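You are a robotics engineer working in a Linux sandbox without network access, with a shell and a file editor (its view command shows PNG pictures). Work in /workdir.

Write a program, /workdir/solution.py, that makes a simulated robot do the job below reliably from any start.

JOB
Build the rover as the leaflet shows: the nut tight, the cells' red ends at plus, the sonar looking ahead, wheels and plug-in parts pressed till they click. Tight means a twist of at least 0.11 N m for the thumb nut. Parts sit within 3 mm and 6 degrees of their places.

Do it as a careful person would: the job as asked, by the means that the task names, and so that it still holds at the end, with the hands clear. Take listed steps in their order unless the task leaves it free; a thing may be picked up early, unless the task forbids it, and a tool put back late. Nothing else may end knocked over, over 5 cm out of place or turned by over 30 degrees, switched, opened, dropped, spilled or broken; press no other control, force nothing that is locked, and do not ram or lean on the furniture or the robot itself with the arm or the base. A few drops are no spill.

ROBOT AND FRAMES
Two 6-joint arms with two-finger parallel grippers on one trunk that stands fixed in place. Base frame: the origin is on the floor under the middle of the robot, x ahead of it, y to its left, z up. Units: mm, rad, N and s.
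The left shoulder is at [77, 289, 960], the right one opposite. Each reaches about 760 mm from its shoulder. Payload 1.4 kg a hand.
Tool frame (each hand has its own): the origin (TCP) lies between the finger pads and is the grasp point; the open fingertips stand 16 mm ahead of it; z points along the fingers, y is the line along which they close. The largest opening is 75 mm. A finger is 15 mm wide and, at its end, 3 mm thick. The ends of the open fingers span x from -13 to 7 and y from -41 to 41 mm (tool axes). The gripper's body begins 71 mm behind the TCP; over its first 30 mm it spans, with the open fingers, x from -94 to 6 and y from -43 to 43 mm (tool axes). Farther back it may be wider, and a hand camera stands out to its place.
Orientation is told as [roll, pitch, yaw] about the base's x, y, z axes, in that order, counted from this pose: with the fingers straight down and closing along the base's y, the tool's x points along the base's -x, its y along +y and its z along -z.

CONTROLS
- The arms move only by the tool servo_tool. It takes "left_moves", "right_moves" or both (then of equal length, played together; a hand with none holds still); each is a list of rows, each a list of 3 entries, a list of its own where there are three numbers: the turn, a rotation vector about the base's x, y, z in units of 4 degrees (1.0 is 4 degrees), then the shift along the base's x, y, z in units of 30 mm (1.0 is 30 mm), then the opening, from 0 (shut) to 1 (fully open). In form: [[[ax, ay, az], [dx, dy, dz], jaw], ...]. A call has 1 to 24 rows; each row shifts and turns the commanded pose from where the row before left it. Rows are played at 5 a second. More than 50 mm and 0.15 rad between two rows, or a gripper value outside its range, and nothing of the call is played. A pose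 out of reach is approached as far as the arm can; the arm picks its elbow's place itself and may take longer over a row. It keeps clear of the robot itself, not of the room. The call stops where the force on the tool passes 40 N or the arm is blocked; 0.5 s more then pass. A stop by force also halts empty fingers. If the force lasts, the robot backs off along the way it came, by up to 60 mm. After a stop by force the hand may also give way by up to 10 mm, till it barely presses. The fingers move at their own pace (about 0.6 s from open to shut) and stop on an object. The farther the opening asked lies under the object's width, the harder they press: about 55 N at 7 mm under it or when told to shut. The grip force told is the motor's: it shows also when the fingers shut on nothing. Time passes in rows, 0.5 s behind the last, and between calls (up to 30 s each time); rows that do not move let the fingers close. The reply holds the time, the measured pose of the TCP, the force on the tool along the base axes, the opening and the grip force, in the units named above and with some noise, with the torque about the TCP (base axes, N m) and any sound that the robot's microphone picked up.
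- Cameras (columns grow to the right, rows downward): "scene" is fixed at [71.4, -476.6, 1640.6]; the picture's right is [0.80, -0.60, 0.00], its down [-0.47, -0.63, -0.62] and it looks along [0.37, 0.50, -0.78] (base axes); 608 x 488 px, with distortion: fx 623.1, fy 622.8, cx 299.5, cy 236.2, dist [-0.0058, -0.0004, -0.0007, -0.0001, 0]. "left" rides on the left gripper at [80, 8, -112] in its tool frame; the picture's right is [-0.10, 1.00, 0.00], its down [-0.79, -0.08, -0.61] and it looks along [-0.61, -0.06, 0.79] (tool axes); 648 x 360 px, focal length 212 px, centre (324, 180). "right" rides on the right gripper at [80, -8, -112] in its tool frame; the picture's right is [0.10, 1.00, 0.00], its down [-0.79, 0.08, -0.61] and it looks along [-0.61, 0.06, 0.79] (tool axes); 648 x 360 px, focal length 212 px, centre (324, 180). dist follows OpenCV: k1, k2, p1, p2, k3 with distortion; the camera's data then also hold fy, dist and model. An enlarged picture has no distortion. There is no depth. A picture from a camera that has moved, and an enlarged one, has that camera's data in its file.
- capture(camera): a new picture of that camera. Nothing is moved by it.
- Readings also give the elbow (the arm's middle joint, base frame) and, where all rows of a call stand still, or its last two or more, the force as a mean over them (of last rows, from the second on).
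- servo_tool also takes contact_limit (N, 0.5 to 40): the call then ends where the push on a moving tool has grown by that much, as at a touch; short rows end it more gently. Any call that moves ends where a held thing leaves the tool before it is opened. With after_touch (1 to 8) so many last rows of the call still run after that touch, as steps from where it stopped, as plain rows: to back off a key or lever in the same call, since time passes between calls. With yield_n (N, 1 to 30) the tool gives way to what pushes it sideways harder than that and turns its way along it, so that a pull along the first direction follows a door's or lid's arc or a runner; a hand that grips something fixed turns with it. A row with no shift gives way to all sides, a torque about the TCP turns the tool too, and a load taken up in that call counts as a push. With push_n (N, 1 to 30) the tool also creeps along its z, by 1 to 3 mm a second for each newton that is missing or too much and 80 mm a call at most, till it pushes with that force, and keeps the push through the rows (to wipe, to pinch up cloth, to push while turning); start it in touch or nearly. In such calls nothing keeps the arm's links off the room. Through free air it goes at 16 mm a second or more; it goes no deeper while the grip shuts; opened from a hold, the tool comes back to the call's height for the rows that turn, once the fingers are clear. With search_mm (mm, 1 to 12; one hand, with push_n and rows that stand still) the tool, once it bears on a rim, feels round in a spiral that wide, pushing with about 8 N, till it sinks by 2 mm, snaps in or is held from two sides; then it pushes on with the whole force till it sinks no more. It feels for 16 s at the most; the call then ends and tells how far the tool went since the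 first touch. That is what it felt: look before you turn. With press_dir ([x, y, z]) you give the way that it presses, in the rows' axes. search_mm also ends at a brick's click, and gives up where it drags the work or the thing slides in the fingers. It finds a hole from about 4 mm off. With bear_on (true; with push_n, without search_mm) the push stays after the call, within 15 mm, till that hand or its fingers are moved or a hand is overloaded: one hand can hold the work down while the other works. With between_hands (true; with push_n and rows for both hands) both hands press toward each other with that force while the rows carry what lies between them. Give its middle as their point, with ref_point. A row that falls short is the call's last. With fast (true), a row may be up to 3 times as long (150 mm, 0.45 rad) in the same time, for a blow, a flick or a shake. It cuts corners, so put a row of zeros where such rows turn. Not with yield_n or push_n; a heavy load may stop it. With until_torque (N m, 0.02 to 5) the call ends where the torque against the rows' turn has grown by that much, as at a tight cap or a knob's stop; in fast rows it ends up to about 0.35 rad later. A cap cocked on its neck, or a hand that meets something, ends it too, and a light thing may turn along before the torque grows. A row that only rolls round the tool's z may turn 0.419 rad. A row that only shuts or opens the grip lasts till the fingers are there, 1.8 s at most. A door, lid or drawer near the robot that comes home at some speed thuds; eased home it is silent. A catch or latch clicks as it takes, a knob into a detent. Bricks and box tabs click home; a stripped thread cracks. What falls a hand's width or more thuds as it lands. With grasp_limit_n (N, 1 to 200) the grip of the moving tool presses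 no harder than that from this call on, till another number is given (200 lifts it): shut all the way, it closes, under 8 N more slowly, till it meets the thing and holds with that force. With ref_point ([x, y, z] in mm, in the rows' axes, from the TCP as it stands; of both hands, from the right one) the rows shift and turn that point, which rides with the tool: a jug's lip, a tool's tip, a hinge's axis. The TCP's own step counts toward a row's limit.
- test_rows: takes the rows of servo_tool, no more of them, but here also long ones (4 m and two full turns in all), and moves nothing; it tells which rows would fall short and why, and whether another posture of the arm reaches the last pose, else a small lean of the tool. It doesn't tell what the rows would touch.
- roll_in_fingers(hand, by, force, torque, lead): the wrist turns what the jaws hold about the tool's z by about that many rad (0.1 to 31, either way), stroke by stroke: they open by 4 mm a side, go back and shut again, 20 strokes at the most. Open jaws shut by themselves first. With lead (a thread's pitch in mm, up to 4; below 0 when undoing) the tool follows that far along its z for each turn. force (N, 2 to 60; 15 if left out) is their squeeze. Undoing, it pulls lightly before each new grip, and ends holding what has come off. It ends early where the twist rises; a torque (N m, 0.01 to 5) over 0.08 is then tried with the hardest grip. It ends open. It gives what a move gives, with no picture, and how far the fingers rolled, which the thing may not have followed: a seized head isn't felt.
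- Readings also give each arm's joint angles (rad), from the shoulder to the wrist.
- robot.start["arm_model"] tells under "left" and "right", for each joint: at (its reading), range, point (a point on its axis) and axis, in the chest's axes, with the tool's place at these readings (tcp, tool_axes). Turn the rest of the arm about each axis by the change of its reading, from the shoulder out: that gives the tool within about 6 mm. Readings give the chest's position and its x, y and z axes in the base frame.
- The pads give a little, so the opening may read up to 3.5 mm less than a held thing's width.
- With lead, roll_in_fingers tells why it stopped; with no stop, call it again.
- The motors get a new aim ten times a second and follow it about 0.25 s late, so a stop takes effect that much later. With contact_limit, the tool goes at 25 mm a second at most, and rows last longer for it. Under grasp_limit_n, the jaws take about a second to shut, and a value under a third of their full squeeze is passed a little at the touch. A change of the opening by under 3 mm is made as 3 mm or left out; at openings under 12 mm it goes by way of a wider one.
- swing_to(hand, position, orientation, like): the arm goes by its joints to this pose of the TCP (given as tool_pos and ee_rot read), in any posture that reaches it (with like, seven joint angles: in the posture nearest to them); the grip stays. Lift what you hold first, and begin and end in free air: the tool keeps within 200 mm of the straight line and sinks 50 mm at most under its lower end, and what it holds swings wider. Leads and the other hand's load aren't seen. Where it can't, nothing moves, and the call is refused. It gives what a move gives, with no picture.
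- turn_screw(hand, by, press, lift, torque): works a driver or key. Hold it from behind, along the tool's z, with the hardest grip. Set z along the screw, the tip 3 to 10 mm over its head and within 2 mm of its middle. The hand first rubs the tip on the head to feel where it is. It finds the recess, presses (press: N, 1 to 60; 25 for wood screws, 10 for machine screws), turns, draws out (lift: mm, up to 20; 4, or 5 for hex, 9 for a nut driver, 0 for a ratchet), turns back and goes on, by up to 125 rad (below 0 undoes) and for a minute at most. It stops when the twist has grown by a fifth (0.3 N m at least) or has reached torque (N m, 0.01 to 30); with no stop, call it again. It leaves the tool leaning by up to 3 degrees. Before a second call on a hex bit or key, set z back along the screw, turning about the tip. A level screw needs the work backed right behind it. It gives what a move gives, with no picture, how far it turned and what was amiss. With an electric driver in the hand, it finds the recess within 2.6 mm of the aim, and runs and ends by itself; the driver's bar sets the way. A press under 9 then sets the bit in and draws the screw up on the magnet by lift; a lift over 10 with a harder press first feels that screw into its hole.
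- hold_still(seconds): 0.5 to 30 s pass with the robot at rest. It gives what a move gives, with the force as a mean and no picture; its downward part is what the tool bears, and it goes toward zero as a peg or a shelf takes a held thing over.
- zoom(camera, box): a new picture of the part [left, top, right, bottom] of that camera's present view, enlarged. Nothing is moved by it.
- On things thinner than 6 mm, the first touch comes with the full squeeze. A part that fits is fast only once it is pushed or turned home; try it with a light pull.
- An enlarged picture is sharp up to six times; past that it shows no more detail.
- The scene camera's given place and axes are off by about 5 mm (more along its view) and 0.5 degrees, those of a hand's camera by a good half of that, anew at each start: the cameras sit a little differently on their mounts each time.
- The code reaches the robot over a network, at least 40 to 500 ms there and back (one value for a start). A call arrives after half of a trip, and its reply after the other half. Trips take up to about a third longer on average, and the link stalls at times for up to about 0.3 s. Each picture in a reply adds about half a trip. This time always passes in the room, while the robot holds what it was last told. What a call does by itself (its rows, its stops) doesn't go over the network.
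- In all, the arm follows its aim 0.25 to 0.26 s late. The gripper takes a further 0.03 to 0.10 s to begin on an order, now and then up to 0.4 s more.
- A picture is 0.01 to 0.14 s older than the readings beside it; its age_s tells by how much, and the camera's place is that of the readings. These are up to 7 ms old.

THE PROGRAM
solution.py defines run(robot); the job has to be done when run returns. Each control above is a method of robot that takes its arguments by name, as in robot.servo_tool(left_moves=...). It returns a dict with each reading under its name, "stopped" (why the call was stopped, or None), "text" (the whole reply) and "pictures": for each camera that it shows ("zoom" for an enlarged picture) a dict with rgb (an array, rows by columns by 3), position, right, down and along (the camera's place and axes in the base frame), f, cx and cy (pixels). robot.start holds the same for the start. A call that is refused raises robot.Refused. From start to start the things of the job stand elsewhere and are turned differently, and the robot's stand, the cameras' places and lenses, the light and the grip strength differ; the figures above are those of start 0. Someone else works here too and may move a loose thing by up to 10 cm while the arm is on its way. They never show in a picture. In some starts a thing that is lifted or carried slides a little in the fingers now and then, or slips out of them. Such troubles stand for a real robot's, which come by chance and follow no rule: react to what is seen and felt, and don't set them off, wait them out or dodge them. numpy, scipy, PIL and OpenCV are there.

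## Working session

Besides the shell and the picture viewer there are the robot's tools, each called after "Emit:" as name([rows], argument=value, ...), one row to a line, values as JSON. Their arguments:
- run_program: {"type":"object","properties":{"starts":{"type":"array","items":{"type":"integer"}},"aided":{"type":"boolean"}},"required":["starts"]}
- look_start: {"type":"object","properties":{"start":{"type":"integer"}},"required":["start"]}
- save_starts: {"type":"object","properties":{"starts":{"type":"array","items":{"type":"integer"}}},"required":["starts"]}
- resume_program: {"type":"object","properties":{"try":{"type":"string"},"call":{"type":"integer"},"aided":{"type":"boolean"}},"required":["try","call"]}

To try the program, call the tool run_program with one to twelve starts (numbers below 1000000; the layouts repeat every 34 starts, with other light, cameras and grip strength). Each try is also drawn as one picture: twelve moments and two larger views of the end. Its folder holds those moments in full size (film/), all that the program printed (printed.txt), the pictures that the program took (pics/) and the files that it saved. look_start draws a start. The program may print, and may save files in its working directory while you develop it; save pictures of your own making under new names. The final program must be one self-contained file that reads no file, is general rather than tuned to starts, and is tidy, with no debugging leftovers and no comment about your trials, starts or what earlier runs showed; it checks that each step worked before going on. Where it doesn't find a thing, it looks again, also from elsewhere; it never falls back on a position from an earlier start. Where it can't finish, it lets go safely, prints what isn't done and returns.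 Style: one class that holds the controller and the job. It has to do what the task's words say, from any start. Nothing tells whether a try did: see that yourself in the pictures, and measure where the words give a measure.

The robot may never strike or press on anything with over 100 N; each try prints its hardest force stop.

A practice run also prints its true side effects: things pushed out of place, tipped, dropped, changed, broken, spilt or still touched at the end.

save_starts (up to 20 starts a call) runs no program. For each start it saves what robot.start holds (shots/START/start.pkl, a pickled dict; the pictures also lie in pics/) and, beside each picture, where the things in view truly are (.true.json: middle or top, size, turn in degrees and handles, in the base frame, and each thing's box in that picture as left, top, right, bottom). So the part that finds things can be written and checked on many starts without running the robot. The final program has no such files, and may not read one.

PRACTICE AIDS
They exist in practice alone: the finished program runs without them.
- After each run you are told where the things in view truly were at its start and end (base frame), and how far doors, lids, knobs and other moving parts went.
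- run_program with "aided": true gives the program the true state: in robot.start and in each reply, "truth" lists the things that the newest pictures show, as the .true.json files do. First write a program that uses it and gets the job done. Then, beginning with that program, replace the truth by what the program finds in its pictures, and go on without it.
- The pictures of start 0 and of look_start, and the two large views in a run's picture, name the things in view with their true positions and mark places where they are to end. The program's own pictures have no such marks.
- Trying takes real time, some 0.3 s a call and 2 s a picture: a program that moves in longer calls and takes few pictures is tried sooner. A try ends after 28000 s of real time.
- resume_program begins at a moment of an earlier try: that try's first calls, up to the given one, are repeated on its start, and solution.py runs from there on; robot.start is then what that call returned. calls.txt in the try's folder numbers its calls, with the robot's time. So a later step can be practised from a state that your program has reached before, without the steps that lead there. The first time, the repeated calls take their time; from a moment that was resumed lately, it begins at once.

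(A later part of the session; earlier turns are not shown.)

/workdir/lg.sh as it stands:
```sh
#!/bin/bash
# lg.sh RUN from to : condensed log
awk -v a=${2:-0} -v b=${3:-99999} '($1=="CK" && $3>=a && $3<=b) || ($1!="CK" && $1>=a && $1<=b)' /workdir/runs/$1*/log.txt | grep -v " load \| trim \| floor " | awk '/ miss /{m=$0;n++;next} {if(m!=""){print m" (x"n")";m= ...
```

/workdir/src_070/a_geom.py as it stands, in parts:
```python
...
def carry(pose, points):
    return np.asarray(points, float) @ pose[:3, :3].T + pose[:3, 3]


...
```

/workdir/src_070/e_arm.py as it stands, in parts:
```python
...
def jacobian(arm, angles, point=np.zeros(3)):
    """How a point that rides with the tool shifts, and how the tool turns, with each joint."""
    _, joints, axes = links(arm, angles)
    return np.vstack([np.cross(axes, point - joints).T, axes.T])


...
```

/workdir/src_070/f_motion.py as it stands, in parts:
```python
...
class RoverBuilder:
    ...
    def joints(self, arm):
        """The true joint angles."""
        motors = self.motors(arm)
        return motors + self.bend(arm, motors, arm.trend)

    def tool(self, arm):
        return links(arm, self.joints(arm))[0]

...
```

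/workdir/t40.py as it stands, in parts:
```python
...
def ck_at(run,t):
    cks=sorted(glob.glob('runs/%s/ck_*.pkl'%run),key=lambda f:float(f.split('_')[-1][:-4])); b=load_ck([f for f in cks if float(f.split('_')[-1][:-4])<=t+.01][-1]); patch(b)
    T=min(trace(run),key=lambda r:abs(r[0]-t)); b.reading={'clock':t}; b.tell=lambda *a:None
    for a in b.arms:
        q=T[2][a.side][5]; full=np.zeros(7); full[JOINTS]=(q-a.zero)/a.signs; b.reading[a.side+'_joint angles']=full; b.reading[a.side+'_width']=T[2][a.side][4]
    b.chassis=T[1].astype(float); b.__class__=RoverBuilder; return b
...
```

```bash
cd /workdir; for d in runs/070_start* runs/069_start*; do echo -n "${d#runs/}: "; awk '$1=="CK"{if(w)printf "%s(%ds) ", s, $3-t0; w=($4=="mount" && $6=="wheel"); s=""; t0=$3} w && / stood /{s=s"S"} w && / force /{s=s"f"} w&&/ plan /{s=s"p"} w&&/ setback /{s=s"!"}' $d/log.txt; echo; done; awk '$1>1790 && $1<1856' runs/070_start12/log.txt | grep -v " load " | sed 's/  */ /g; s/\[ /[/g' | cut -c1-100
```

```text
070_start12: pSff(118s) pSf(82s) pSffffSfffff!(323s) pSff(101s) pSf(68s) 
070_start26: pSf(70s) pSf(70s) 
070_start37: ppSff(120s) ppSf(81s) 
070_start48: pSffffSfffff!(263s) p!!(22s) ppSf(116s) pSffffSff(144s) 
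070_start50: pSff(106s) ppSf(116s) 
070_start52: pSf(67s) ppSf(100s) 
070_start53: pSf(63s) ppSffffSff(203s) 
070_start54: ppSf(94s) ppSff(124s) 
070_start55: ppSff(111s) ppSffffSf(198s) pSff(60s) 
070_start57: ppSff(132s) ppSff(134s) 
070_start58: ppSf(94s) ppSf(79s) 
070_start64: ppSffffSfffff!(300s) pSffffSff(151s) ppSf(87s) 
069_start10: pSf(66s) pSfff(132s) 
069_start12: pSff(99s) pSffffSff(220s) pSf(70s) 
069_start13: pSf(68s) ppSf(112s) 
069_start15: pSf(62s) pSfff(104s) 
069_start17: ppSf(103s) pSfff(124s) 
069_start26: pSff(75s) pSff(94s) 
069_start31: pSf(64s) pSf(58s) 
069_start4: ppSf(95s) ppSffffSf(219s) 
069_start6: pSff(76s) ppSf(113s) 
069_start7: pSf(61s) pSffffSff(182s) 
069_start8: ppSff(142s) ppSf(133s) 
069_start9: ppSff(145s) ppSfff(175s) 
1790.7 miss [-0.1 -0.9 3.2 -0.1 0.2 -0.2]
1793.5 trim 1 [0 8 0 -10 3 -3] [0 6 0 -5 0 -2]
1793.5 miss [-0.4 -1.1 0.4 -0.2 0.2 0. ]
1793.5 miss [8.5 -4.6 4. -0.1 0.3 0.1]
1801.1 stood 0.93 [-0.1 0.1 0.6 -0.8 0. -0.5]
1801.1 miss [-1.7 -1.6 0.1 -0.6 -0.1 -0.4]
1804.5 trim 1 [0 0 0 -9 -10 0] [0 0 0 0 -1 0]
1804.5 miss [-1.7 -1.5 0.2 -0.7 -0.1 -0.5]
1807.3 trim 1 [0 0 0 -9 -11 0] [0 0 -1 0 -2 0]
1807.3 miss [-1.6 -1.4 0.1 -0.6 -0.2 -0.4]
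1810.2 trim 1 [0 0 0 -9 -9 0] [0 0 0 0 -4 0]
1810.2 miss [-1.6 -1.4 -0.1 -0.4 -0.5 -0.3]
1812.9 trim 1 [0 0 0 -8 -6 0] [2 0 0 0 -1 0]
1812.9 miss [-1.5 -1.3 -0.1 -0.5 -0.5 -0.3]
1815.7 trim 1 [0 0 0 -8 -5 0] [0 0 0 -2 -2 0]
1815.7 miss [-1.5 -1.1 -0. -0.5 -0.6 -0.3]
1818.0 trim 0 [0 0 0 0 -9 42] [0 0 0 5 -2 36]
1818.0 miss [6.9 -5.6 0.2 -0.8 0.2 -2.5]
1820.8 miss [6.6 -5.2 0.3 -1.4 -0.5 -2.6]
1823.7 miss [6.3 -4.8 0.4 -1.7 -1.2 -2.5]
1826.5 miss [6.1 -4.5 0.4 -1.8 -1.4 -2.3]
1826.5 force [-3.11 -1.25 3.62] [421.61 134.78]
1831.5 miss [3.2 -2.7 0.3 -1.9 -1.3 -3. ]
1834.4 trim 1 [0 0 0 0 -8 20] [0 0 0 0 -3 16]
1834.4 miss [3.4 -2.2 0.5 -1.8 -1.2 -3.8]
1837.2 trim 1 [0 0 0 0 -11 8] [0 0 0 0 -6 12]
1837.2 miss [4.3 -2.1 0.5 -1.8 -1.2 -4.6]
1840.0 trim 1 [0 0 0 0 -8 -5] [0 0 0 0 -5 0]
1840.0 miss [5. -2.5 0.4 -1.9 -1.3 -4.7]
1842.8 trim 1 [0 0 0 0 -5 -5] [0 0 0 0 0 -2]
1842.8 miss [5.2 -2.6 0.5 -1.9 -1.4 -4.6]
1845.5 trim 1 [0 0 0 0 -7 -5] [-1 0 -2 0 -3 -5]
1845.5 miss [5.8 -2.8 0.5 -1.9 -1.7 -4.3]
1848.4 trim 1 [0 0 0 0 -7 -7] [0 0 0 0 -4 -5]
1848.4 miss [14.5 -7.8 0.4 -2.1 -1.7 -4.2]
1851.2 miss [13.9 -7.2 0.8 -3.4 -3.8 -3.7]
1854.0 miss [-0.5 1.4 1.2 -2.9 -3.4 -2.2]
1854.0 force [0.82 -0.79 0.24] [420.98 134.96]
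```

```bash
cd /workdir; sed -n 260,369p src/f_motion.py
```

```text
            if np.linalg.norm(miss[:3]) > 40:
                self.halted([arm], "the arm does not follow its commands")
            if (np.linalg.norm([miss[:3] - free @ miss[:3], free @ miss[:3], miss[3:]], axis=1) < (mm, along, 0.035)).all():
                return True
            before, miss = self.joints(arm), miss * leeway
            step = self.best_step(arm, carry(self.tool(arm), point), miss, weights, choices)
            fine, wrist = np.abs(step).max() < 0.025, WRIST & (np.abs(step) > 0.0004)
            ends = self.commands(arm, [before + step + np.sign(step) * boost])
            rows = np.linspace(*ends, int(np.linalg.norm(miss[:3]) / 4) + 3)
            if fine:
                fresh = self.motors(arm) + step + FRICTION[1]
                marks = np.where(wrist, np.where(np.isnan(marks), fresh, marks + step), marks)
                run_up = np.c_[[1, 1, 0.3, 0.1, 0]] * (FRICTION[0] - FRICTION[1] - 0.004 - np.maximum(step, 0))
                rows = np.where(wrist, marks + run_up, ends[0] + np.c_[[0, 0, 0.4, 0.8, 1]] * (ends[1] - ends[0]))
                arm.trend = np.where(wrist, 1.0, arm.trend)
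            else:
                marks[:] = np.nan
            self.send([(arm, rows)], 1)
            self.tell("trim", fine, step, self.joints(arm) - before)
            boost = (boost + 0.003) * (~WRIST & (step != 0) & ((self.joints(arm) - before) * step < 0.25 * step ** 2))
        return False

    def settle(self, arm, goal, mm=1.5, along=2.0):
        """Come down to a tool pose by the arm's own readings."""
        if apart(self.tool(arm), goal)[0] > 10:
            self.glide(arm, shifted(goal, 2 * Z), 10)
        self.trim(arm, lambda: gap(goal @ frame(TIP), self.tool(arm) @ frame(TIP)), TIP, [Z], mm, along, 5)

    def arc(self, arm, joint, point, toward):
        """The way that a point goes when one joint alone moves it, which is the steadiest move of the arm."""
        way = unit(jacobian(arm, self.joints(arm), point)[:3, joint])
        return way * np.sign(way @ toward)

    def sweep(self, arm, joint, mm, toward):
        """Move the tool so many mm by one joint alone."""
        angles = self.joints(arm)
        motion = jacobian(arm, angles, self.tool(arm)[:3, 3])[:3, joint]
        step = mm / np.linalg.norm(motion) * np.sign(motion @ toward)
        self.follow(arm, angles + np.linspace(0, step, 4)[1:, None] * np.eye(6)[joint])

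    def grip(self, arm, opening, **options):
        still = 3 if abs(opening - self.width(arm)) < 15 and not options else 6
        arm.opening = float(np.clip(opening, 0, FULL_OPENING))
        self.send([(arm, [])], still, **options)

    def joint_path(self, arm, corners):
        """Joint angles through the corners, spaced so that each is one row from the last."""
        path = []
        for a, b in zip(corners, corners[1:]):
            tools = links(arm, np.linspace(a, b, 9))[0]
            mm, degrees = np.max([apart(p, q) for p, q in zip(tools, tools[1:])], axis=0) * 8
            path += list(np.linspace(a, b, int(max(mm / 40, degrees / 7.5)) + 2)[1:])

    def travel(self, arm, goal, still=2):
        """Go through free air to true joint angles, drawing the arm up and in as far as the things on the way need."""
        other = self.partner(arm)
        if np.abs(self.joints(other) - other.home).max() > 0.15:
            self.route(other, other.home, 0)
        self.route(arm, goal, still)

    def partner(self, arm):
        return self.arms[arm is self.arms[0]]

    def route(self, arm, goal, still):
        start, heights, other = self.joints(arm), grown(self.heights(), 14), self.partner(arm)
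        points = np.vstack(hand_points(max(arm.opening, self.width(arm))))
        if arm.load:
            points = np.vstack([points, carry(arm.load.held, arm.load.kind.shape.corners[::3])])

        def room(path):
            tools, joints, _ = links(arm, path)
            wrists = joints[:, 3:5] - 60 * Z
            return np.min([headroom(heights, tools, points), (wrists[..., 2] - heights[cells_of(wrists)]).min(axis=1),
                           clearance(arm, path, other, self.joints(other)[None]) - 12, off_platform(arm, path) - 12], axis=0)

        def climb(angles):
            """The postures that lead straight up to where there is room to go sideways, with a pause at the top."""
            steps, reach = self.feasible(arm, np.array([shifted(links(arm, angles)[0], mm * Z) for mm in range(0, 101, 20)]))
            steps = (steps - steps[0] + angles)[np.logical_and.accumulate(np.r_[True, reach[1:] > 0])]
            top = int(np.argmax(np.minimum(room(steps), 20)))
            return steps[[*range(top + 1), *[top] * (top > 0)]]

        def drawn(angles, share):
            return angles + share * (FOLDED - angles) * (0, 1, 1, 1, share, 0)

        up, down = climb(start), climb(goal)[::-1]
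        enough, best = min(20, room(np.array([up[-1], down[0]])).min() - 2), None
        for share in (0, 0.1, 0.2, 0.35, 0.5, 0.75, 1):
            path = self.joint_path(arm, [up[-1], *[drawn(up[-1], share), drawn(down[0], share)] * (share > 0), down[0]])
            rooms = room(np.vstack([path, (np.vstack([up[-1], path[:-1]]) + path) / 2]))
            mark = min(rooms.min() - enough, np.percentile(rooms, 40) - (20 if len(path) > 4 else enough))
            if best is None or mark > best[0]:
                best = mark, path
            if mark >= 0:
                break
        self.swing(arm, self.command(arm))
        self.follow(arm, np.vstack([up[1:], best[1], down]), still)
        if still and np.abs(self.command(arm) - self.motors(arm)).max() > 0.1:
            self.halted([arm], "the arm did not get where it was sent")

    def lift(self, arm, mm, still=0):
        """Rise straight up, as far toward mm as the arm reaches; at full stretch, by the shoulder alone."""
        goals = np.array([shifted(self.tool(arm), height * Z) for height in np.linspace(mm, 0.5 * mm, 3)])
        reached = self.feasible(arm, goals)[1] > -0.02
        if reached.any():
            self.glide(arm, goals[reached.argmax()], 10, still)
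        else:
            self.sweep(arm, SHOULDER, mm, Z)
```

```bash
cd /workdir; cat > t62.py <<'E'
import re,glob,numpy as np,sys
num=lambda s:np.array([float(x) for x in re.findall(r'-?\d+\.?\d*',s)])
rows=[]
for f in sorted(sum((glob.glob('runs/%s_start*/log.txt'%r) for r in sys.argv[1:]),[])):
    w=False; ms=[]; k=0
    for l in open(f):
        p=l.split()
        if p[0]=='CK': w=p[3:6]==['mount','the','wheel']; continue
        if not w: continue
        if p[1]=='stood': ms=[]; k=0; nt=0
        if p[1]=='trim': nt=nt+1 if 'nt' in dir() else 0
        if p[1]=='miss': ms.append((float(p[0]),num(l.split('miss')[1]),nt if 'nt' in dir() else 0))
        if p[1]=='force' and ms:
            F=num(l.split('force')[1].split(']')[0])
            # the look before the sweep: the last one with a large outward offset
            sg=np.sign(max((m[1][0] for m in ms if m[2]==ms[-1][2]),key=abs)) 
            post=[m for m in ms if m[2]==ms[-1][2]]
            pre=[m for m in post if abs(m[0]-post[0][0])<0.01][-1][1]
            rows.append((f[5:16],p[0],k,nt,pre,[m[1] for m in post if m[0]>post[0][0]+.01],F)); ms=[]; k+=1; nt=0
for r,t,k,nt,pre,post,F in rows:
    s=np.sign(pre[0]); 
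    if not post: continue
    ok=-s*post[-1][0]>3
    print(r.replace('start',''),t,k,nt,'OK ' if ok else 'NO ','rot',pre[3:].round(0),'|',' '.join('(%.1f %.1f %.1f)'%(-s*m[0],m[1],m[2]) for m in post[:3]),'Fz %.1f'%F[2])
E
python3 t62.py 070 | sed 's/  */ /g; s/\[ /[/g; s/\. / /g; s/\.\]/]/g' | grep -v "^070_12 \(18[89]\|19\|20\)" | cut -c5-120 | head -90
```

```text
12 1233.2 0 4 NO rot [-1 1 2] | (-7.5 1.5 0.6) (-7.2 1.5 0.7) (-6.8 1.5 0.7) Fz 6.0
12 1267.8 1 6 OK rot [-1 3 3] | (-3.0 1.6 1.2) (1.1 0.8 1.2) (3.4 -0.5 1.5) Fz 0.1
12 1348.9 0 2 OK rot [-0 0 -2] | (-0.2 -0.2 0.4) (10.0 -0.0 0.8) (10.0 -0.5 0.6) Fz -0.6
12 1826.5 0 6 NO rot [-1 0 -2] | (-6.6 -5.2 0.3) (-6.3 -4.8 0.4) (-6.1 -4.5 0.4) Fz 3.6
12 1854.0 1 6 NO rot [-2 -2 -4] | (-13.9 -7.2 0.8) (0.5 1.4 1.2) Fz 0.2
12 2150.2 0 6 NO rot [-1 0 -0] | (-7.5 -7.1 -0.0) (-7.2 -6.8 0.1) (-6.9 -6.5 0.1) Fz 4.7
12 2184.2 1 6 OK rot [-2 -1 -2] | (-13.5 -9.8 0.5) (1.2 0.4 0.7) (5.7 -0.3 1.2) Fz -0.5
12 2502.6 0 6 OK rot [-1 -1 1] | (-12.4 -7.8 0.6) (1.7 0.9 1.1) (4.3 0.2 0.8) Fz 0.2
26 1148.6 0 3 OK rot [1 -0 -3] | (1.6 -0.7 0.3) (8.7 -0.6 0.3) Fz -0.1
26 1219.0 0 6 OK rot [2 3 3] | (-3.8 5.1 1.4) (2.5 -1.1 2.0) (8.6 -0.3 1.2) Fz -0.2
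37 1110.5 0 6 NO rot [2 -0 2] | (-7.5 0.8 0.6) (-6.8 0.7 0.8) (-6.1 0.6 1.0) Fz 6.4
37 1133.1 1 6 OK rot [2 -5 4] | (-14.2 -1.7 1.2) (2.3 -0.8 1.9) (4.2 -0.4 1.7) Fz 1.7
37 1213.6 0 1 OK rot [0 -1 -1] | (1.7 -0.5 0.1) (10.2 -0.5 -0.2) Fz -0.8
48 1243.7 0 6 NO rot [-1 -2 1] | (-8.2 -7.0 1.0) (-7.9 -6.6 1.1) (1.2 3.2 1.2) Fz 0.3
48 1266.0 1 6 NO rot [-5 -4 1] | (-7.6 -6.9 1.3) (-7.2 -6.4 1.5) (1.2 2.7 1.8) Fz 0.1
48 1288.6 2 6 NO rot [-7 -6 3] | (-6.5 -5.9 1.6) (-6.0 -5.3 1.7) (1.5 2.3 1.9) Fz -0.1
48 1309.4 3 6 NO rot [-10 -9 -6] | (-9.5 -9.7 1.9) (-1.3 -1.0 2.1) (-1.0 -0.6 2.1) Fz 2.3
48 1339.4 0 5 NO rot [-0 0 -1] | (-6.6 -6.4 0.5) (-4.1 -3.8 0.6) (-4.0 -3.6 0.6) Fz 4.7
48 1361.7 1 6 NO rot [-2 -2 2] | (-10.7 -11.2 1.0) (-9.9 -10.1 1.1) (1.3 1.8 1.4) Fz 0.5
48 1383.2 2 6 NO rot [-5 -4 -1] | (-7.0 -6.4 1.3) (-6.6 -5.9 1.4) (1.1 2.4 1.8) Fz 3.0
48 1404.2 3 6 NO rot [-7 -6 4] | (-5.0 -5.2 1.5) (-4.6 -4.8 1.6) (-4.3 -4.4 1.6) Fz 3.7
48 1424.1 4 6 NO rot [-10 -7 -2] | (-5.8 -4.9 1.6) (-5.5 -4.5 1.7) (1.1 5.6 2.0) Fz 0.2
48 1635.8 0 2 OK rot [0 -1 -1] | (0.7 -0.4 0.6) (4.5 0.5 0.5) (10.2 -0.1 0.3) Fz 0.6
48 1688.0 0 2 NO rot [-0 1 -0] | (0.3 -1.0 1.1) Fz -0.0
48 1700.7 1 3 NO rot [0 1 -0] | (-0.1 -1.5 1.5) Fz -0.5
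48 1719.0 2 5 NO rot [-1 -1 -0] | (-0.2 3.0 0.2) Fz -0.9
48 1736.5 3 4 NO rot [-1 -1 2] | (0.7 -1.3 0.5) (0.4 -1.3 1.0) Fz -0.2
48 1758.1 0 2 NO rot [-1 2 -2] | (0.4 -0.8 1.7) Fz 0.3
48 1780.0 1 6 NO rot [-4 -1 -5] | (-6.0 -0.2 0.8) (-8.3 -0.5 0.7) Fz 0.2
50 1191.8 0 3 NO rot [0 1 -2] | (0.9 -0.2 1.1) (0.8 -0.1 1.2) (0.4 -0.0 1.2) Fz -0.8
50 1217.1 1 5 OK rot [1 -1 -4] | (2.1 -0.1 0.5) (8.4 -0.0 0.5) Fz -0.3
50 1333.1 0 2 OK rot [-1 -0 1] | (0.1 -0.2 0.4) (1.1 0.3 0.3) (3.5 0.5 0.4) Fz 1.5
52 867.8 0 5 OK rot [0 0 2] | (1.8 -0.8 0.7) (10.1 -0.7 0.6) Fz 0.1
52 967.2 0 5 OK rot [-1 -2 2] | (0.2 -0.1 1.3) (3.1 0.9 0.8) (9.0 0.4 1.2) Fz 0.7
53 946.8 0 2 OK rot [-0 1 -0] | (-0.7 0.8 0.8) (1.7 -0.1 0.8) (9.5 -0.3 0.7) Fz 0.5
53 1030.3 0 5 NO rot [1 2 1] | (1.4 0.3 -1.9) Fz -0.2
53 1049.0 1 6 NO rot [2 3 1] | (-0.7 -1.7 -1.9) Fz 0.5
53 1068.6 2 6 NO rot [4 3 2] | (-5.6 -6.8 -1.8) (-0.8 -2.6 -1.7) Fz 2.8
53 1091.3 3 6 NO rot [4 4 -3] | (-0.8 0.3 -0.1) (-0.8 1.0 -0.2) (-0.9 1.7 -0.3) Fz -0.2
53 1123.0 0 6 NO rot [-6 -7 1] | (-2.8 -1.1 1.7) (0.8 1.5 1.8) Fz 0.1
53 1148.9 1 6 OK rot [-10 -11 1] | (-8.6 -7.4 1.9) (-2.0 -2.1 2.0) (2.4 1.9 2.6) Fz -0.1
54 1112.7 0 0 OK rot [-1 0 -0] | (-7.1 1.2 0.3) (-6.7 1.2 0.4) (6.4 -0.4 0.7) Fz 0.4
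54 1212.4 0 6 NO rot [0 0 -4] | (-1.0 -0.1 2.1) Fz -0.1
54 1236.7 1 6 OK rot [-2 2 -1] | (-8.0 -3.3 1.3) (-0.8 0.3 1.4) (1.9 1.4 1.5) Fz 0.7
55 1052.0 0 3 NO rot [-1 -0 -1] | (-6.3 0.8 0.6) (-5.6 0.9 0.7) (-4.8 0.9 0.8) Fz 3.9
55 1069.9 1 3 OK rot [-1 -2 -1] | (-8.1 1.7 0.7) (-7.3 1.7 0.9) (7.5 -0.1 1.5) Fz -0.1
55 1173.5 0 6 NO rot [-2 0 5] | (-8.1 -4.0 0.9) (1.4 0.8 1.3) Fz 2.5
55 1193.4 1 6 NO rot [-3 3 4] | (-8.4 -3.7 1.6) (-7.7 -3.3 1.9) (1.1 1.9 2.1) Fz 1.5
55 1210.7 2 6 NO rot [-5 8 3] | (-2.0 0.9 2.8) (1.3 2.9 2.6) Fz -0.0
55 1231.8 3 6 OK rot [-8 13 -1] | (2.7 1.5 3.0) (6.6 0.8 2.6) Fz -0.7
55 1267.8 0 6 OK rot [-3 3 -1] | (-13.8 -5.2 1.8) (2.4 1.4 1.9) (9.4 0.7 1.6) Fz -0.3
55 1338.3 0 3 NO rot [-1 1 2] | (0.3 -2.0 0.5) Fz 0.8
55 1352.4 1 3 OK rot [-1 2 -1] | (4.7 -0.0 0.5) (10.7 0.3 0.6) Fz -1.2
57 1347.3 0 6 NO rot [-2 -0 -4] | (-6.7 0.2 0.9) (-6.2 0.3 0.9) (-5.7 0.4 1.0) Fz 5.7
57 1373.3 1 6 OK rot [-1 -3 -5] | (-11.0 2.2 1.2) (-7.2 2.1 1.4) (5.4 -0.6 1.8) Fz 0.9
57 1483.4 0 6 NO rot [-1 0 2] | (-8.0 -5.6 0.7) (-7.5 -5.3 0.9) (-7.2 -5.1 1.0) Fz 5.0
57 1507.8 1 6 OK rot [-3 4 2] | (-8.3 -4.3 1.9) (1.9 0.9 2.2) (8.8 0.3 1.5) Fz -0.8
58 879.9 0 2 OK rot [-1 0 2] | (-7.9 1.5 0.4) (-7.3 1.6 0.6) (5.3 -0.6 1.0) Fz 0.5
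58 958.4 0 2 OK rot [-1 0 -1] | (-7.2 -4.2 0.3) (1.5 0.4 0.8) (7.4 -0.3 0.7) Fz -0.2
64 932.5 0 4 NO rot [2 0 -2] | (-8.3 -3.3 0.5) (-7.1 -3.4 0.8) (-5.9 -3.5 1.0) Fz 9.3
64 954.3 1 6 NO rot [1 6 -1] | (-14.2 -6.2 1.2) (-12.3 -6.1 1.5) (1.2 -4.3 1.9) Fz 1.1
64 972.9 2 6 NO rot [-0 12 6] | (-11.6 -4.9 1.6) (1.1 0.4 3.1) Fz 0.3
64 994.2 3 6 NO rot [-1 17 4] | (-2.3 -2.1 1.6) (-1.8 -1.9 1.6) (0.4 -0.9 1.5) Fz 0.8
64 1026.3 0 5 NO rot [0 -0 1] | (-7.9 -3.6 0.6) (-6.8 -3.4 0.8) (-5.8 -3.3 1.0) Fz 10.4
64 1047.7 1 6 NO rot [-1 5 4] | (-11.4 -5.2 1.4) (-9.8 -4.9 1.6) (-8.5 -4.5 1.6) Fz 7.8
64 1066.0 2 6 NO rot [-3 13 7] | (-12.0 -5.9 1.6) (1.4 0.9 3.7) Fz 0.2
64 1083.0 3 6 NO rot [-4 16 6] | (1.1 2.6 3.1) Fz 0.1
64 1100.4 4 6 NO rot [-4 17 6] | (1.3 1.7 3.2) Fz 0.0
64 1165.5 0 0 NO rot [0 0 0] | (-7.3 -5.3 0.4) (-6.3 -5.0 0.5) (-5.3 -4.8 0.7) Fz 8.3
64 1187.2 1 6 NO rot [-2 4 5] | (-10.6 -8.1 1.1) (-9.1 -7.8 1.3) (-8.0 -7.3 1.3) Fz 8.7
64 1205.1 2 6 NO rot [-5 12 3] | (-0.3 -3.2 1.7) Fz 0.4
64 1222.6 3 6 NO rot [-6 15 3] | (-1.0 -2.2 1.6) Fz 4.4
64 1252.4 0 5 NO rot [-0 -0 4] | (-6.5 -4.9 0.3) (-5.5 -4.7 0.5) (-4.7 -4.6 0.8) Fz 8.4
64 1274.1 1 6 OK rot [-1 4 4] | (-10.3 -7.7 1.1) (3.1 -1.3 1.7) (4.5 -1.7 1.1) Fz 5.1
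64 1361.3 0 1 OK rot [1 -1 0] | (1.0 -0.3 0.1) (5.5 -0.5 0.3) (9.9 -0.3 1.0) Fz 0.2
```

```bash
cd /workdir; cat > t63.py <<'E'
from t40 import *
import re,sys
num=lambda s:np.array([float(x) for x in re.findall(r'-?\d+\.?\d*',s)])
out=[]
for f in sorted(sum((glob.glob('runs/%s_start*/log.txt'%r) for r in sys.argv[1:]),[])):
    run=f.split('/')[1]; L=[l for l in open(f)]; side=None
    for i,l in enumerate(L):
        p=l.split()
        if p[1]=='plan' and p[2]=='wheel': side=p[3]
        if p[1]=='stood':
            j=next(k for k in range(i,len(L)) if ' force ' in L[k] or ' setback ' in L[k])
            if 'setback' in L[j]: continue
            lt=max([k for k in range(i,j) if ' trim ' in L[k]]+[i]); ms=[(float(x.split()[0]),num(x.split('miss')[1])) for x in L[lt:j] if ' miss ' in x]
            pre=[m for t,m in ms if t==ms[0][0]][-1]; post=[m for t,m in ms if t>ms[0][0]]
            if not post: continue
            s=np.sign(pre[0]); b=ck_at(run,ms[0][0]); arm=b.arms[side=='right']
            inward=-s*b.chassis[:3,0]; pt=carry(b.chassis,(s*80,AXLE,0)); J=jacobian(arm,b.joints(arm),pt)[:3]
            out.append(((J[2]*(inward@J))[4],(J[2]*(inward@J))[3],run,p[0],pre[2],-s*post[0][0],post[0][2],-s*post[-1][0],(b.tool(arm)[:3,0]@inward)))
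for o in sorted(out): print('%6.0f %6.0f %s %s pre z %.1f -> in %.1f z %.1f last %.1f camera-inward %.1f'%(o[0]/100,o[1]/100,o[2][1:].replace('start',''),*o[3:]))
E
OMP_NUM_THREADS=1 python3 t63.py 070 069
```

```text
   -94    -25 69_10 907.8 pre z -0.1 -> in 0.4 z 0.8 last 9.6 camera-inward -1.0
   -91    -47 69_31 1130.7 pre z -0.1 -> in 0.9 z 1.5 last 8.9 camera-inward -1.0
   -90    -45 70_53 934.5 pre z 0.2 -> in -0.7 z 0.8 last 9.5 camera-inward -1.0
   -90     10 70_48 1751.8 pre z 0.0 -> in 0.4 z 1.7 last 0.4 camera-inward -1.0
   -83    -15 70_50 1311.9 pre z 0.1 -> in 0.1 z 0.4 last 9.1 camera-inward -1.0
   -82     20 69_13 1731.3 pre z -0.1 -> in 1.2 z 0.0 last 9.9 camera-inward -1.0
   -81     13 69_6 1119.7 pre z 0.3 -> in 0.3 z 0.8 last 0.3 camera-inward -1.0
   -80     11 70_48 1681.3 pre z 0.3 -> in 0.3 z 1.1 last 0.3 camera-inward -1.0
   -78    -20 69_7 831.1 pre z 0.1 -> in 0.3 z 0.9 last 8.6 camera-inward -1.0
   -78    -19 70_52 948.8 pre z 0.5 -> in 0.2 z 1.3 last 9.0 camera-inward -1.0
   -76    -17 69_8 1152.8 pre z 0.6 -> in 0.4 z 0.5 last 0.9 camera-inward -1.0
   -75    -20 69_9 951.6 pre z 0.4 -> in -0.7 z 0.4 last -0.4 camera-inward -1.0
   -71    -28 69_13 1841.0 pre z 0.2 -> in 1.1 z 0.6 last 7.7 camera-inward -1.0
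   -69    -19 70_48 1623.1 pre z 0.4 -> in 0.7 z 0.6 last 10.2 camera-inward -1.0
   -68     -3 70_52 851.9 pre z 0.6 -> in 1.8 z 0.7 last 10.1 camera-inward -1.0
   -67    -27 69_17 1448.0 pre z -0.2 -> in 0.6 z 0.8 last 9.4 camera-inward -1.0
   -67    -28 69_15 934.4 pre z 0.0 -> in 0.5 z 1.1 last 9.0 camera-inward -1.0
   -67    -95 69_26 1060.8 pre z -0.2 -> in 0.7 z 1.0 last 0.7 camera-inward -1.0
   -64    -30 69_6 1239.9 pre z 0.1 -> in 0.6 z 0.2 last 10.0 camera-inward -1.0
   -58   -104 70_64 1351.4 pre z -0.1 -> in 1.0 z 0.1 last 9.9 camera-inward -1.0
   -57     40 70_50 1170.9 pre z 0.1 -> in 0.9 z 1.1 last 0.4 camera-inward -1.0
   -54   -105 70_26 1134.9 pre z 0.3 -> in 1.6 z 0.3 last 8.7 camera-inward -1.0
    48   -103 70_26 1198.0 pre z 1.4 -> in -3.8 z 1.4 last 8.6 camera-inward 1.0
    50     96 70_53 1105.1 pre z 1.2 -> in -2.8 z 1.7 last 0.8 camera-inward 1.0
    60     85 70_53 1017.7 pre z -0.3 -> in 1.4 z -1.9 last 1.4 camera-inward 1.0
    68    -56 69_26 1129.4 pre z 0.7 -> in -6.5 z 0.6 last 1.1 camera-inward 1.0
    68     32 70_12 2477.3 pre z 0.4 -> in -12.4 z 0.6 last 4.3 camera-inward 1.0
    69     83 69_31 1187.1 pre z 0.3 -> in -6.1 z 0.4 last 8.5 camera-inward 1.0
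    70     57 69_17 1510.8 pre z 0.4 -> in -8.3 z 0.5 last 0.6 camera-inward 1.0
    72     65 70_37 1206.9 pre z 0.2 -> in 1.7 z 0.1 last 10.2 camera-inward 1.0
    74     68 69_8 1306.2 pre z 0.6 -> in -7.4 z 0.9 last 10.0 camera-inward 1.0
    75    -71 70_12 1801.1 pre z 0.2 -> in -6.6 z 0.3 last -6.1 camera-inward 1.0
    76     -0 70_57 1329.0 pre z 0.7 -> in -6.7 z 0.9 last -5.7 camera-inward 1.0
    76     78 69_9 1100.7 pre z 0.7 -> in -7.4 z 0.9 last -0.2 camera-inward 1.0
    77     54 70_58 947.0 pre z 0.2 -> in -7.2 z 0.3 last 7.4 camera-inward 1.0
    79    -69 70_12 1923.2 pre z 1.0 -> in -6.7 z 1.1 last -6.2 camera-inward 1.0
    80    -17 70_48 1225.1 pre z 0.7 -> in -8.2 z 1.0 last 1.2 camera-inward 1.0
    80      0 69_4 1194.8 pre z 0.2 -> in -5.7 z 0.1 last 11.0 camera-inward 1.0
    81     -0 70_55 1039.8 pre z 0.5 -> in -6.3 z 0.6 last -4.8 camera-inward 1.0
    81     76 69_10 981.0 pre z 2.7 -> in 1.8 z 4.0 last 1.3 camera-inward 1.0
    82    -67 69_12 1703.5 pre z 0.2 -> in -8.7 z 0.4 last 5.7 camera-inward 1.0
    83      1 70_37 1092.4 pre z 0.5 -> in -7.5 z 0.6 last -6.1 camera-inward 1.0
    83     73 69_4 1403.3 pre z 0.6 -> in -10.5 z 1.0 last 7.2 camera-inward 1.0
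    84    -13 70_48 1322.8 pre z 0.5 -> in -6.6 z 0.5 last -4.0 camera-inward 1.0
    85     -0 70_54 1104.0 pre z 0.3 -> in -7.1 z 0.3 last 10.7 camera-inward 1.0
    86     -0 70_12 1212.4 pre z 0.6 -> in -7.5 z 0.6 last -6.8 camera-inward 1.0
    87     55 70_57 1464.2 pre z 0.6 -> in -8.0 z 0.7 last -7.2 camera-inward 1.0
    87     56 70_54 1198.5 pre z 0.7 -> in -1.0 z 2.1 last -1.0 camera-inward 1.0
    88     -0 70_58 866.7 pre z 0.4 -> in -7.9 z 0.4 last 9.2 camera-inward 1.0
    90     55 69_4 1292.9 pre z 1.0 -> in -10.0 z 1.4 last -8.7 camera-inward 1.0
    90     59 70_55 1158.4 pre z 0.9 -> in -8.1 z 0.9 last 1.4 camera-inward 1.0
    92    -43 69_12 1335.9 pre z 0.3 -> in -6.0 z 0.5 last -5.6 camera-inward 1.0
    93    -47 70_12 1333.2 pre z 0.5 -> in -0.2 z 0.4 last 10.0 camera-inward 1.0
    95    -40 69_7 883.9 pre z 0.9 -> in -6.3 z 0.9 last -5.8 camera-inward 1.0
    97      2 70_55 1330.0 pre z 0.3 -> in 0.3 z 0.5 last 0.3 camera-inward 1.0
   100    -37 70_12 2124.4 pre z 0.1 -> in -7.5 z -0.0 last -6.9 camera-inward 1.0
   101      9 69_15 985.2 pre z 0.6 -> in -6.8 z 0.8 last -6.4 camera-inward 1.0
   101    -33 69_7 983.2 pre z 0.6 -> in -8.3 z 0.8 last -7.3 camera-inward 1.0
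   102    -36 69_12 1467.3 pre z 0.4 -> in -6.9 z 0.3 last -3.4 camera-inward 1.0
   103     58 70_55 1249.2 pre z 1.3 -> in -13.8 z 1.8 last 9.4 camera-inward 1.0
   109      6 70_64 1236.6 pre z -0.1 -> in -6.5 z 0.3 last -4.7 camera-inward 1.0
   110      9 70_64 1159.3 pre z 0.2 -> in -7.3 z 0.4 last -5.3 camera-inward 1.0
   116      4 70_64 1010.2 pre z 0.4 -> in -7.9 z 0.6 last -5.8 camera-inward 1.0
   122     -0 70_64 918.4 pre z 0.6 -> in -8.3 z 0.5 last -5.9 camera-inward 1.0
   126     -0 69_12 1245.6 pre z 0.5 -> in -8.1 z 0.6 last -7.5 camera-inward 1.0
```

```bash
cd /workdir
c(){ s=$1; t=$(grep "$2" runs/070_start$s/log.txt | head -1 | awk '{print int($1)}'); echo "== $s $t"; ./lg.sh 070_start$s $((t-$3)) $((t+$4)) | grep -v " colour \| bear " | cut -c1-120; }; c 55 "setback the wheel is not in" 60 25; c 48 "slipped" 40 70; c 50 "too near" 60 30; c 57 "cannot be taken" 30 40; c 12 "not where it was put" 30 20
```

```text
== 55 1283
1231.8 miss [6.6 0.8 2.6 -7.2 13.2 -3.4] (x4)
1231.8 force [4.09 3.03 -0.65] [409.04 -167.25]
1243.6 miss [-9.4 -4.7 4.1 -2.1 -0.7 -1.4] (x5)
1249.2 stood 0.93 [-0.1 0.2 -0.3 1.5 0.3 0.2]
1267.8 miss [9.4 0.7 1.6 -3.6 5.4 -4.3] (x10)
1267.8 force [3.74 2.81 -0.33] [403.62 -148.02]
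1273.1 inspect wheel 0.96 373 [-2.3 0.3 0.1 0.1 0.5 0.1] loose [-2.2 0.3 0.3] sw 0.10 d 184
CK 812 1273 press the wheels home
1277.0 inspect wheel 0.12 220 [0.9 -0.1 -0. -0. -1.3 0.3] loose [0.1 -2.7 5.5] sw 0.04 d 196
1280.6 inspect wheel 0.14 424 [5.4 0. 0. -0. 0.4 -0.5] loose [5.3 -0.2 0.2] sw 0.00 d 252
1283.9 inspect wheel 0.17 386 [5.3 -0.5 -0.1 -0. 0.5 1.5] loose [7.9 -0.2 -4. ] sw -0.02 d 249
1283.9 setback the wheel is not in its seat
1283.9 recover
CK 825 1290 find the wheel
1294.0 inspect wheel 0.16 447 [10.4 0.1 0. 0. -0.9 1.1] loose [10.2 0. -0.5] sw -0.00 d 175
1298.2 clue wheel 0.90 [481. -217. 763.] [-0. -0. 1.]
CK 833 1298 mount the wheel
1298.2 plan wheel right SEAT [0. 0.] 43.0
== 48 1468
1428.3 setback the wheel does not go on
1428.3 recover
1447.5 part wheel 0.93 488 [1. -0.5 0. -0.2 -0.1 -0.2] sw 0.12
CK 961 1452 mount the wheel
1451.6 plan wheel left SEAT [6. 6.] 43.0
1455.8 part wheel 0.92 498 [-0.5 0.7 0. -0. -0. -0.1] sw 0.07
1459.8 part wheel 0.93 509 [0.4 -0.4 0.4 0.1 -0. 0.1] sw 0.09
1462.0 grip 43.0 41.9 [-1. 0. -0.8 -0. -0.6 -0. ]
1464.4 halted stopped in row 8 (left hand): the held thing left the tool; the commanded pose is now the measured one [ar
1466.5 setback stopped in row 8 (left hand): the held thing left the tool; the commanded pose is now the measured one
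1466.5 recover
1468.5 setback the wheel slipped out of the fingers
1468.5 recover
CK 976 1474 find the wheel
1478.8 clue wheel 0.23 [302. 93. 761.] [0. -0. 1.]
1478.8 clue wheel 0.94 [302. 87. 747.] [1. 0.01 -0.01]
CK 981 1479 bring the chassis within reach
1478.8 station [380. -100.] -90.00000000000048 ['radio']
CK 996 1525 mount the wheel
1525.2 plan wheel left [267. 33.] [48. 42.] 43.0
1537.6 part wheel 0.93 471 [2.5 1. -0.4 0. -0.4 -0.3] sw 0.08
== 50 1019
 967.0 twist True 15 0.07 18.7 
 979.5 inspect thumb nut 0.90 177 [-0.7 -0.1 -1.2 -0.7 0.1 0.1] loose [-1.4 -0.3 -2.4] sw 0.08 d 147
1001.1 twist True 10 0.3 18.7 
1017.2 inspect thumb nut 0.93 176 [-1.1 -0.3 -2.5 -0.3 0.6 -0.1] loose [-1.7 -0.4 -3.8] sw 0.13 d 190
1019.2 cramped
1019.2 setback the arm would come too near the robot itself
1019.2 recover
1023.6 cramped
== 57 1619
1593.2 heard snap
1593.2 PLAIN 26
1593.2 PLAIN 26
1615.1 inspect wheel 0.72 216 [0.2 -0. 0. -0.1 0.1 0.3] loose [0.2 -0.1 -0.3] sw 0.14 d 177
1619.3 inspect wheel 0.93 216 [0.1 0.1 0.2 0.2 -0.4 -0.5] loose [0.4 0. 3.2] sw 0.07 d 218
CK 941 1619 mount the cell
1619.3 setback the cell cannot be taken as it was seen to lie
1619.3 recover
CK 945 1635 find the cell
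1644.2 clue cell 0.82 [504. 303. 756.] [-0.02 0. 1. ]
CK 952 1644 mount the cell
1644.2 plan cell left [379. -31.] [18. 18.] 18.0
1650.9 part cell 0.70 439 [0.9 -2.2 -2. -0.1 0. -0.1] sw -0.04
1654.3 part cell 0.67 332 [-0.5 -1.2 -0.1 -0. 0. -0.3] sw -0.01
== 12 3352
3322.1 part sonar 0.51 597 [-0.2 -0.2 -1. 0.1 0.1 -0.4] sw 0.02
3327.8 grip 36.0 34.9 [0.1 0. 0.6 0. -0.5 0. ]
3352.9 part sonar 0.13 603 [2.7 -6.1 -0.1 0. 0. -3.4] sw -0.01
3352.9 setback the sonar is not where it was put
3352.9 recover
CK 1770 3367 find the sonar
3371.9 clue sonar 0.82 [350. 17. 756.] [0. 1. -0.]
CK 1775 3372 mount the sonar
```

```bash
cd /workdir; for d in runs/070_start* runs/069_start*; do echo -n "${d#runs/}: "; grep " twist \| inspect thumb" $d/log.txt | tail -4 | sed 's/  */ /g; s/\[ /[/g' | awk '$2=="twist"{printf "tw %s %s %s; ",$3,$4,$5} $2=="inspect"{printf "[%s z %s]; ",$5,$9}'; echo; done; ./lg.sh 070_start50 1015 1110 | grep -v " colour \| bear " | cut -c1-120; grep -n "thumb nut\|nut" runs/070_start50/printed.txt | head
```

```text
070_start12: tw True 15 0.07; [0.92 z -1.5]; tw True 10 0.29; [0.92 z -1.8]; 
070_start26: tw True 15 0.07; [0.90 z -1.8]; tw True 11 0.29; [0.93 z -2.4]; 
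070_start37: tw True 6 0.07; [0.93 z -1.5]; tw True 5 0.26; [0.93 z -1.5]; 
070_start48: tw True 6 0.07; [0.88 z -2.]; tw True 5 0.3; [0.91 z -1.8]; 
070_start50: [0.93 z -2.5]; [0.93 z -2.1]; tw True 1 0.32; [0.93 z -2.1]; 
070_start52: tw True 15 0.08; [0.86 z -1.5]; tw True 10 0.26; [0.90 z -2.]; 
070_start53: tw True 15 0.1; [0.95 z -0.8]; tw True 9 0.3; [0.93 z -1.6]; 
070_start54: tw True 15 0.06; [0.92 z -1.6]; tw True 11 0.28; [0.93 z -2.1]; 
070_start55: tw True 15 0.1; [0.90 z -1.5]; tw True 9 0.26; [0.89 z -2.]; 
070_start57: tw True 15 0.07; [0.91 z -1.3]; tw True 10 0.28; [0.94 z -2.1]; 
070_start58: tw True 15 0.08; [0.88 z -1.8]; tw True 10 0.27; [0.90 z -2.4]; 
070_start64: tw True 15 0.07; [0.89 z -1.5]; tw True 11 0.28; [0.92 z -2.2]; 
069_start10: tw True 15 0.08; [0.94 z -1.]; tw True 9 0.25; [0.93 z -1.8]; 
069_start12: tw True 15 0.06; [0.91 z -1.3]; tw True 10 0.32; [0.90 z -1.9]; 
069_start13: tw True 6 0.07; [0.84 z -2.3]; tw True 5 0.25; [0.92 z -1.]; 
069_start15: tw True 9 0.13; [0.94 z -1.5]; tw True 3 0.3; [0.93 z -1.8]; 
069_start17: tw True 6 0.06; [0.85 z -2.1]; tw True 6 0.29; [0.92 z -2.1]; 
069_start26: tw True 12 0.08; [0.84 z -1.7]; tw True 5 0.28; [0.92 z -2.3]; 
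069_start31: tw True 15 0.07; [0.94 z -1.5]; tw True 9 0.28; [0.91 z -1.1]; 
069_start4: tw True 15 0.08; [0.94 z -1.7]; tw True 9 0.29; [0.93 z -1.8]; 
069_start6: tw True 15 0.08; [0.94 z -1.]; tw True 9 0.26; [0.92 z -2.1]; 
069_start7: tw True 15 0.08; [0.95 z -1.]; tw True 9 0.25; [0.92 z -1.8]; 
069_start8: tw True 15 0.06; [0.93 z -1.5]; tw True 9 0.25; [0.94 z -1.8]; 
069_start9: tw True 15 0.08; [0.90 z -1.4]; tw True 9 0.3; [0.93 z -1.8]; 
1017.2 inspect thumb nut 0.93 176 [-1.1 -0.3 -2.5 -0.3 0.6 -0.1] loose [-1.7 -0.4 -3.8] sw 0.13 d 190
1019.2 cramped
1019.2 setback the arm would come too near the robot itself
1019.2 recover
1023.6 cramped
CK 587 1068 tighten the thumb nut
1091.9 inspect thumb nut 0.93 178 [-1. -0.2 -2.1 -0.1 0.4 0.4] loose [-1.6 -0.3 -3.3] sw 0.13 d 164
1106.0 twist True 1 0.32 18.5 
1:Setback (tighten the thumb nut): the arm would come too near the robot itself.
```

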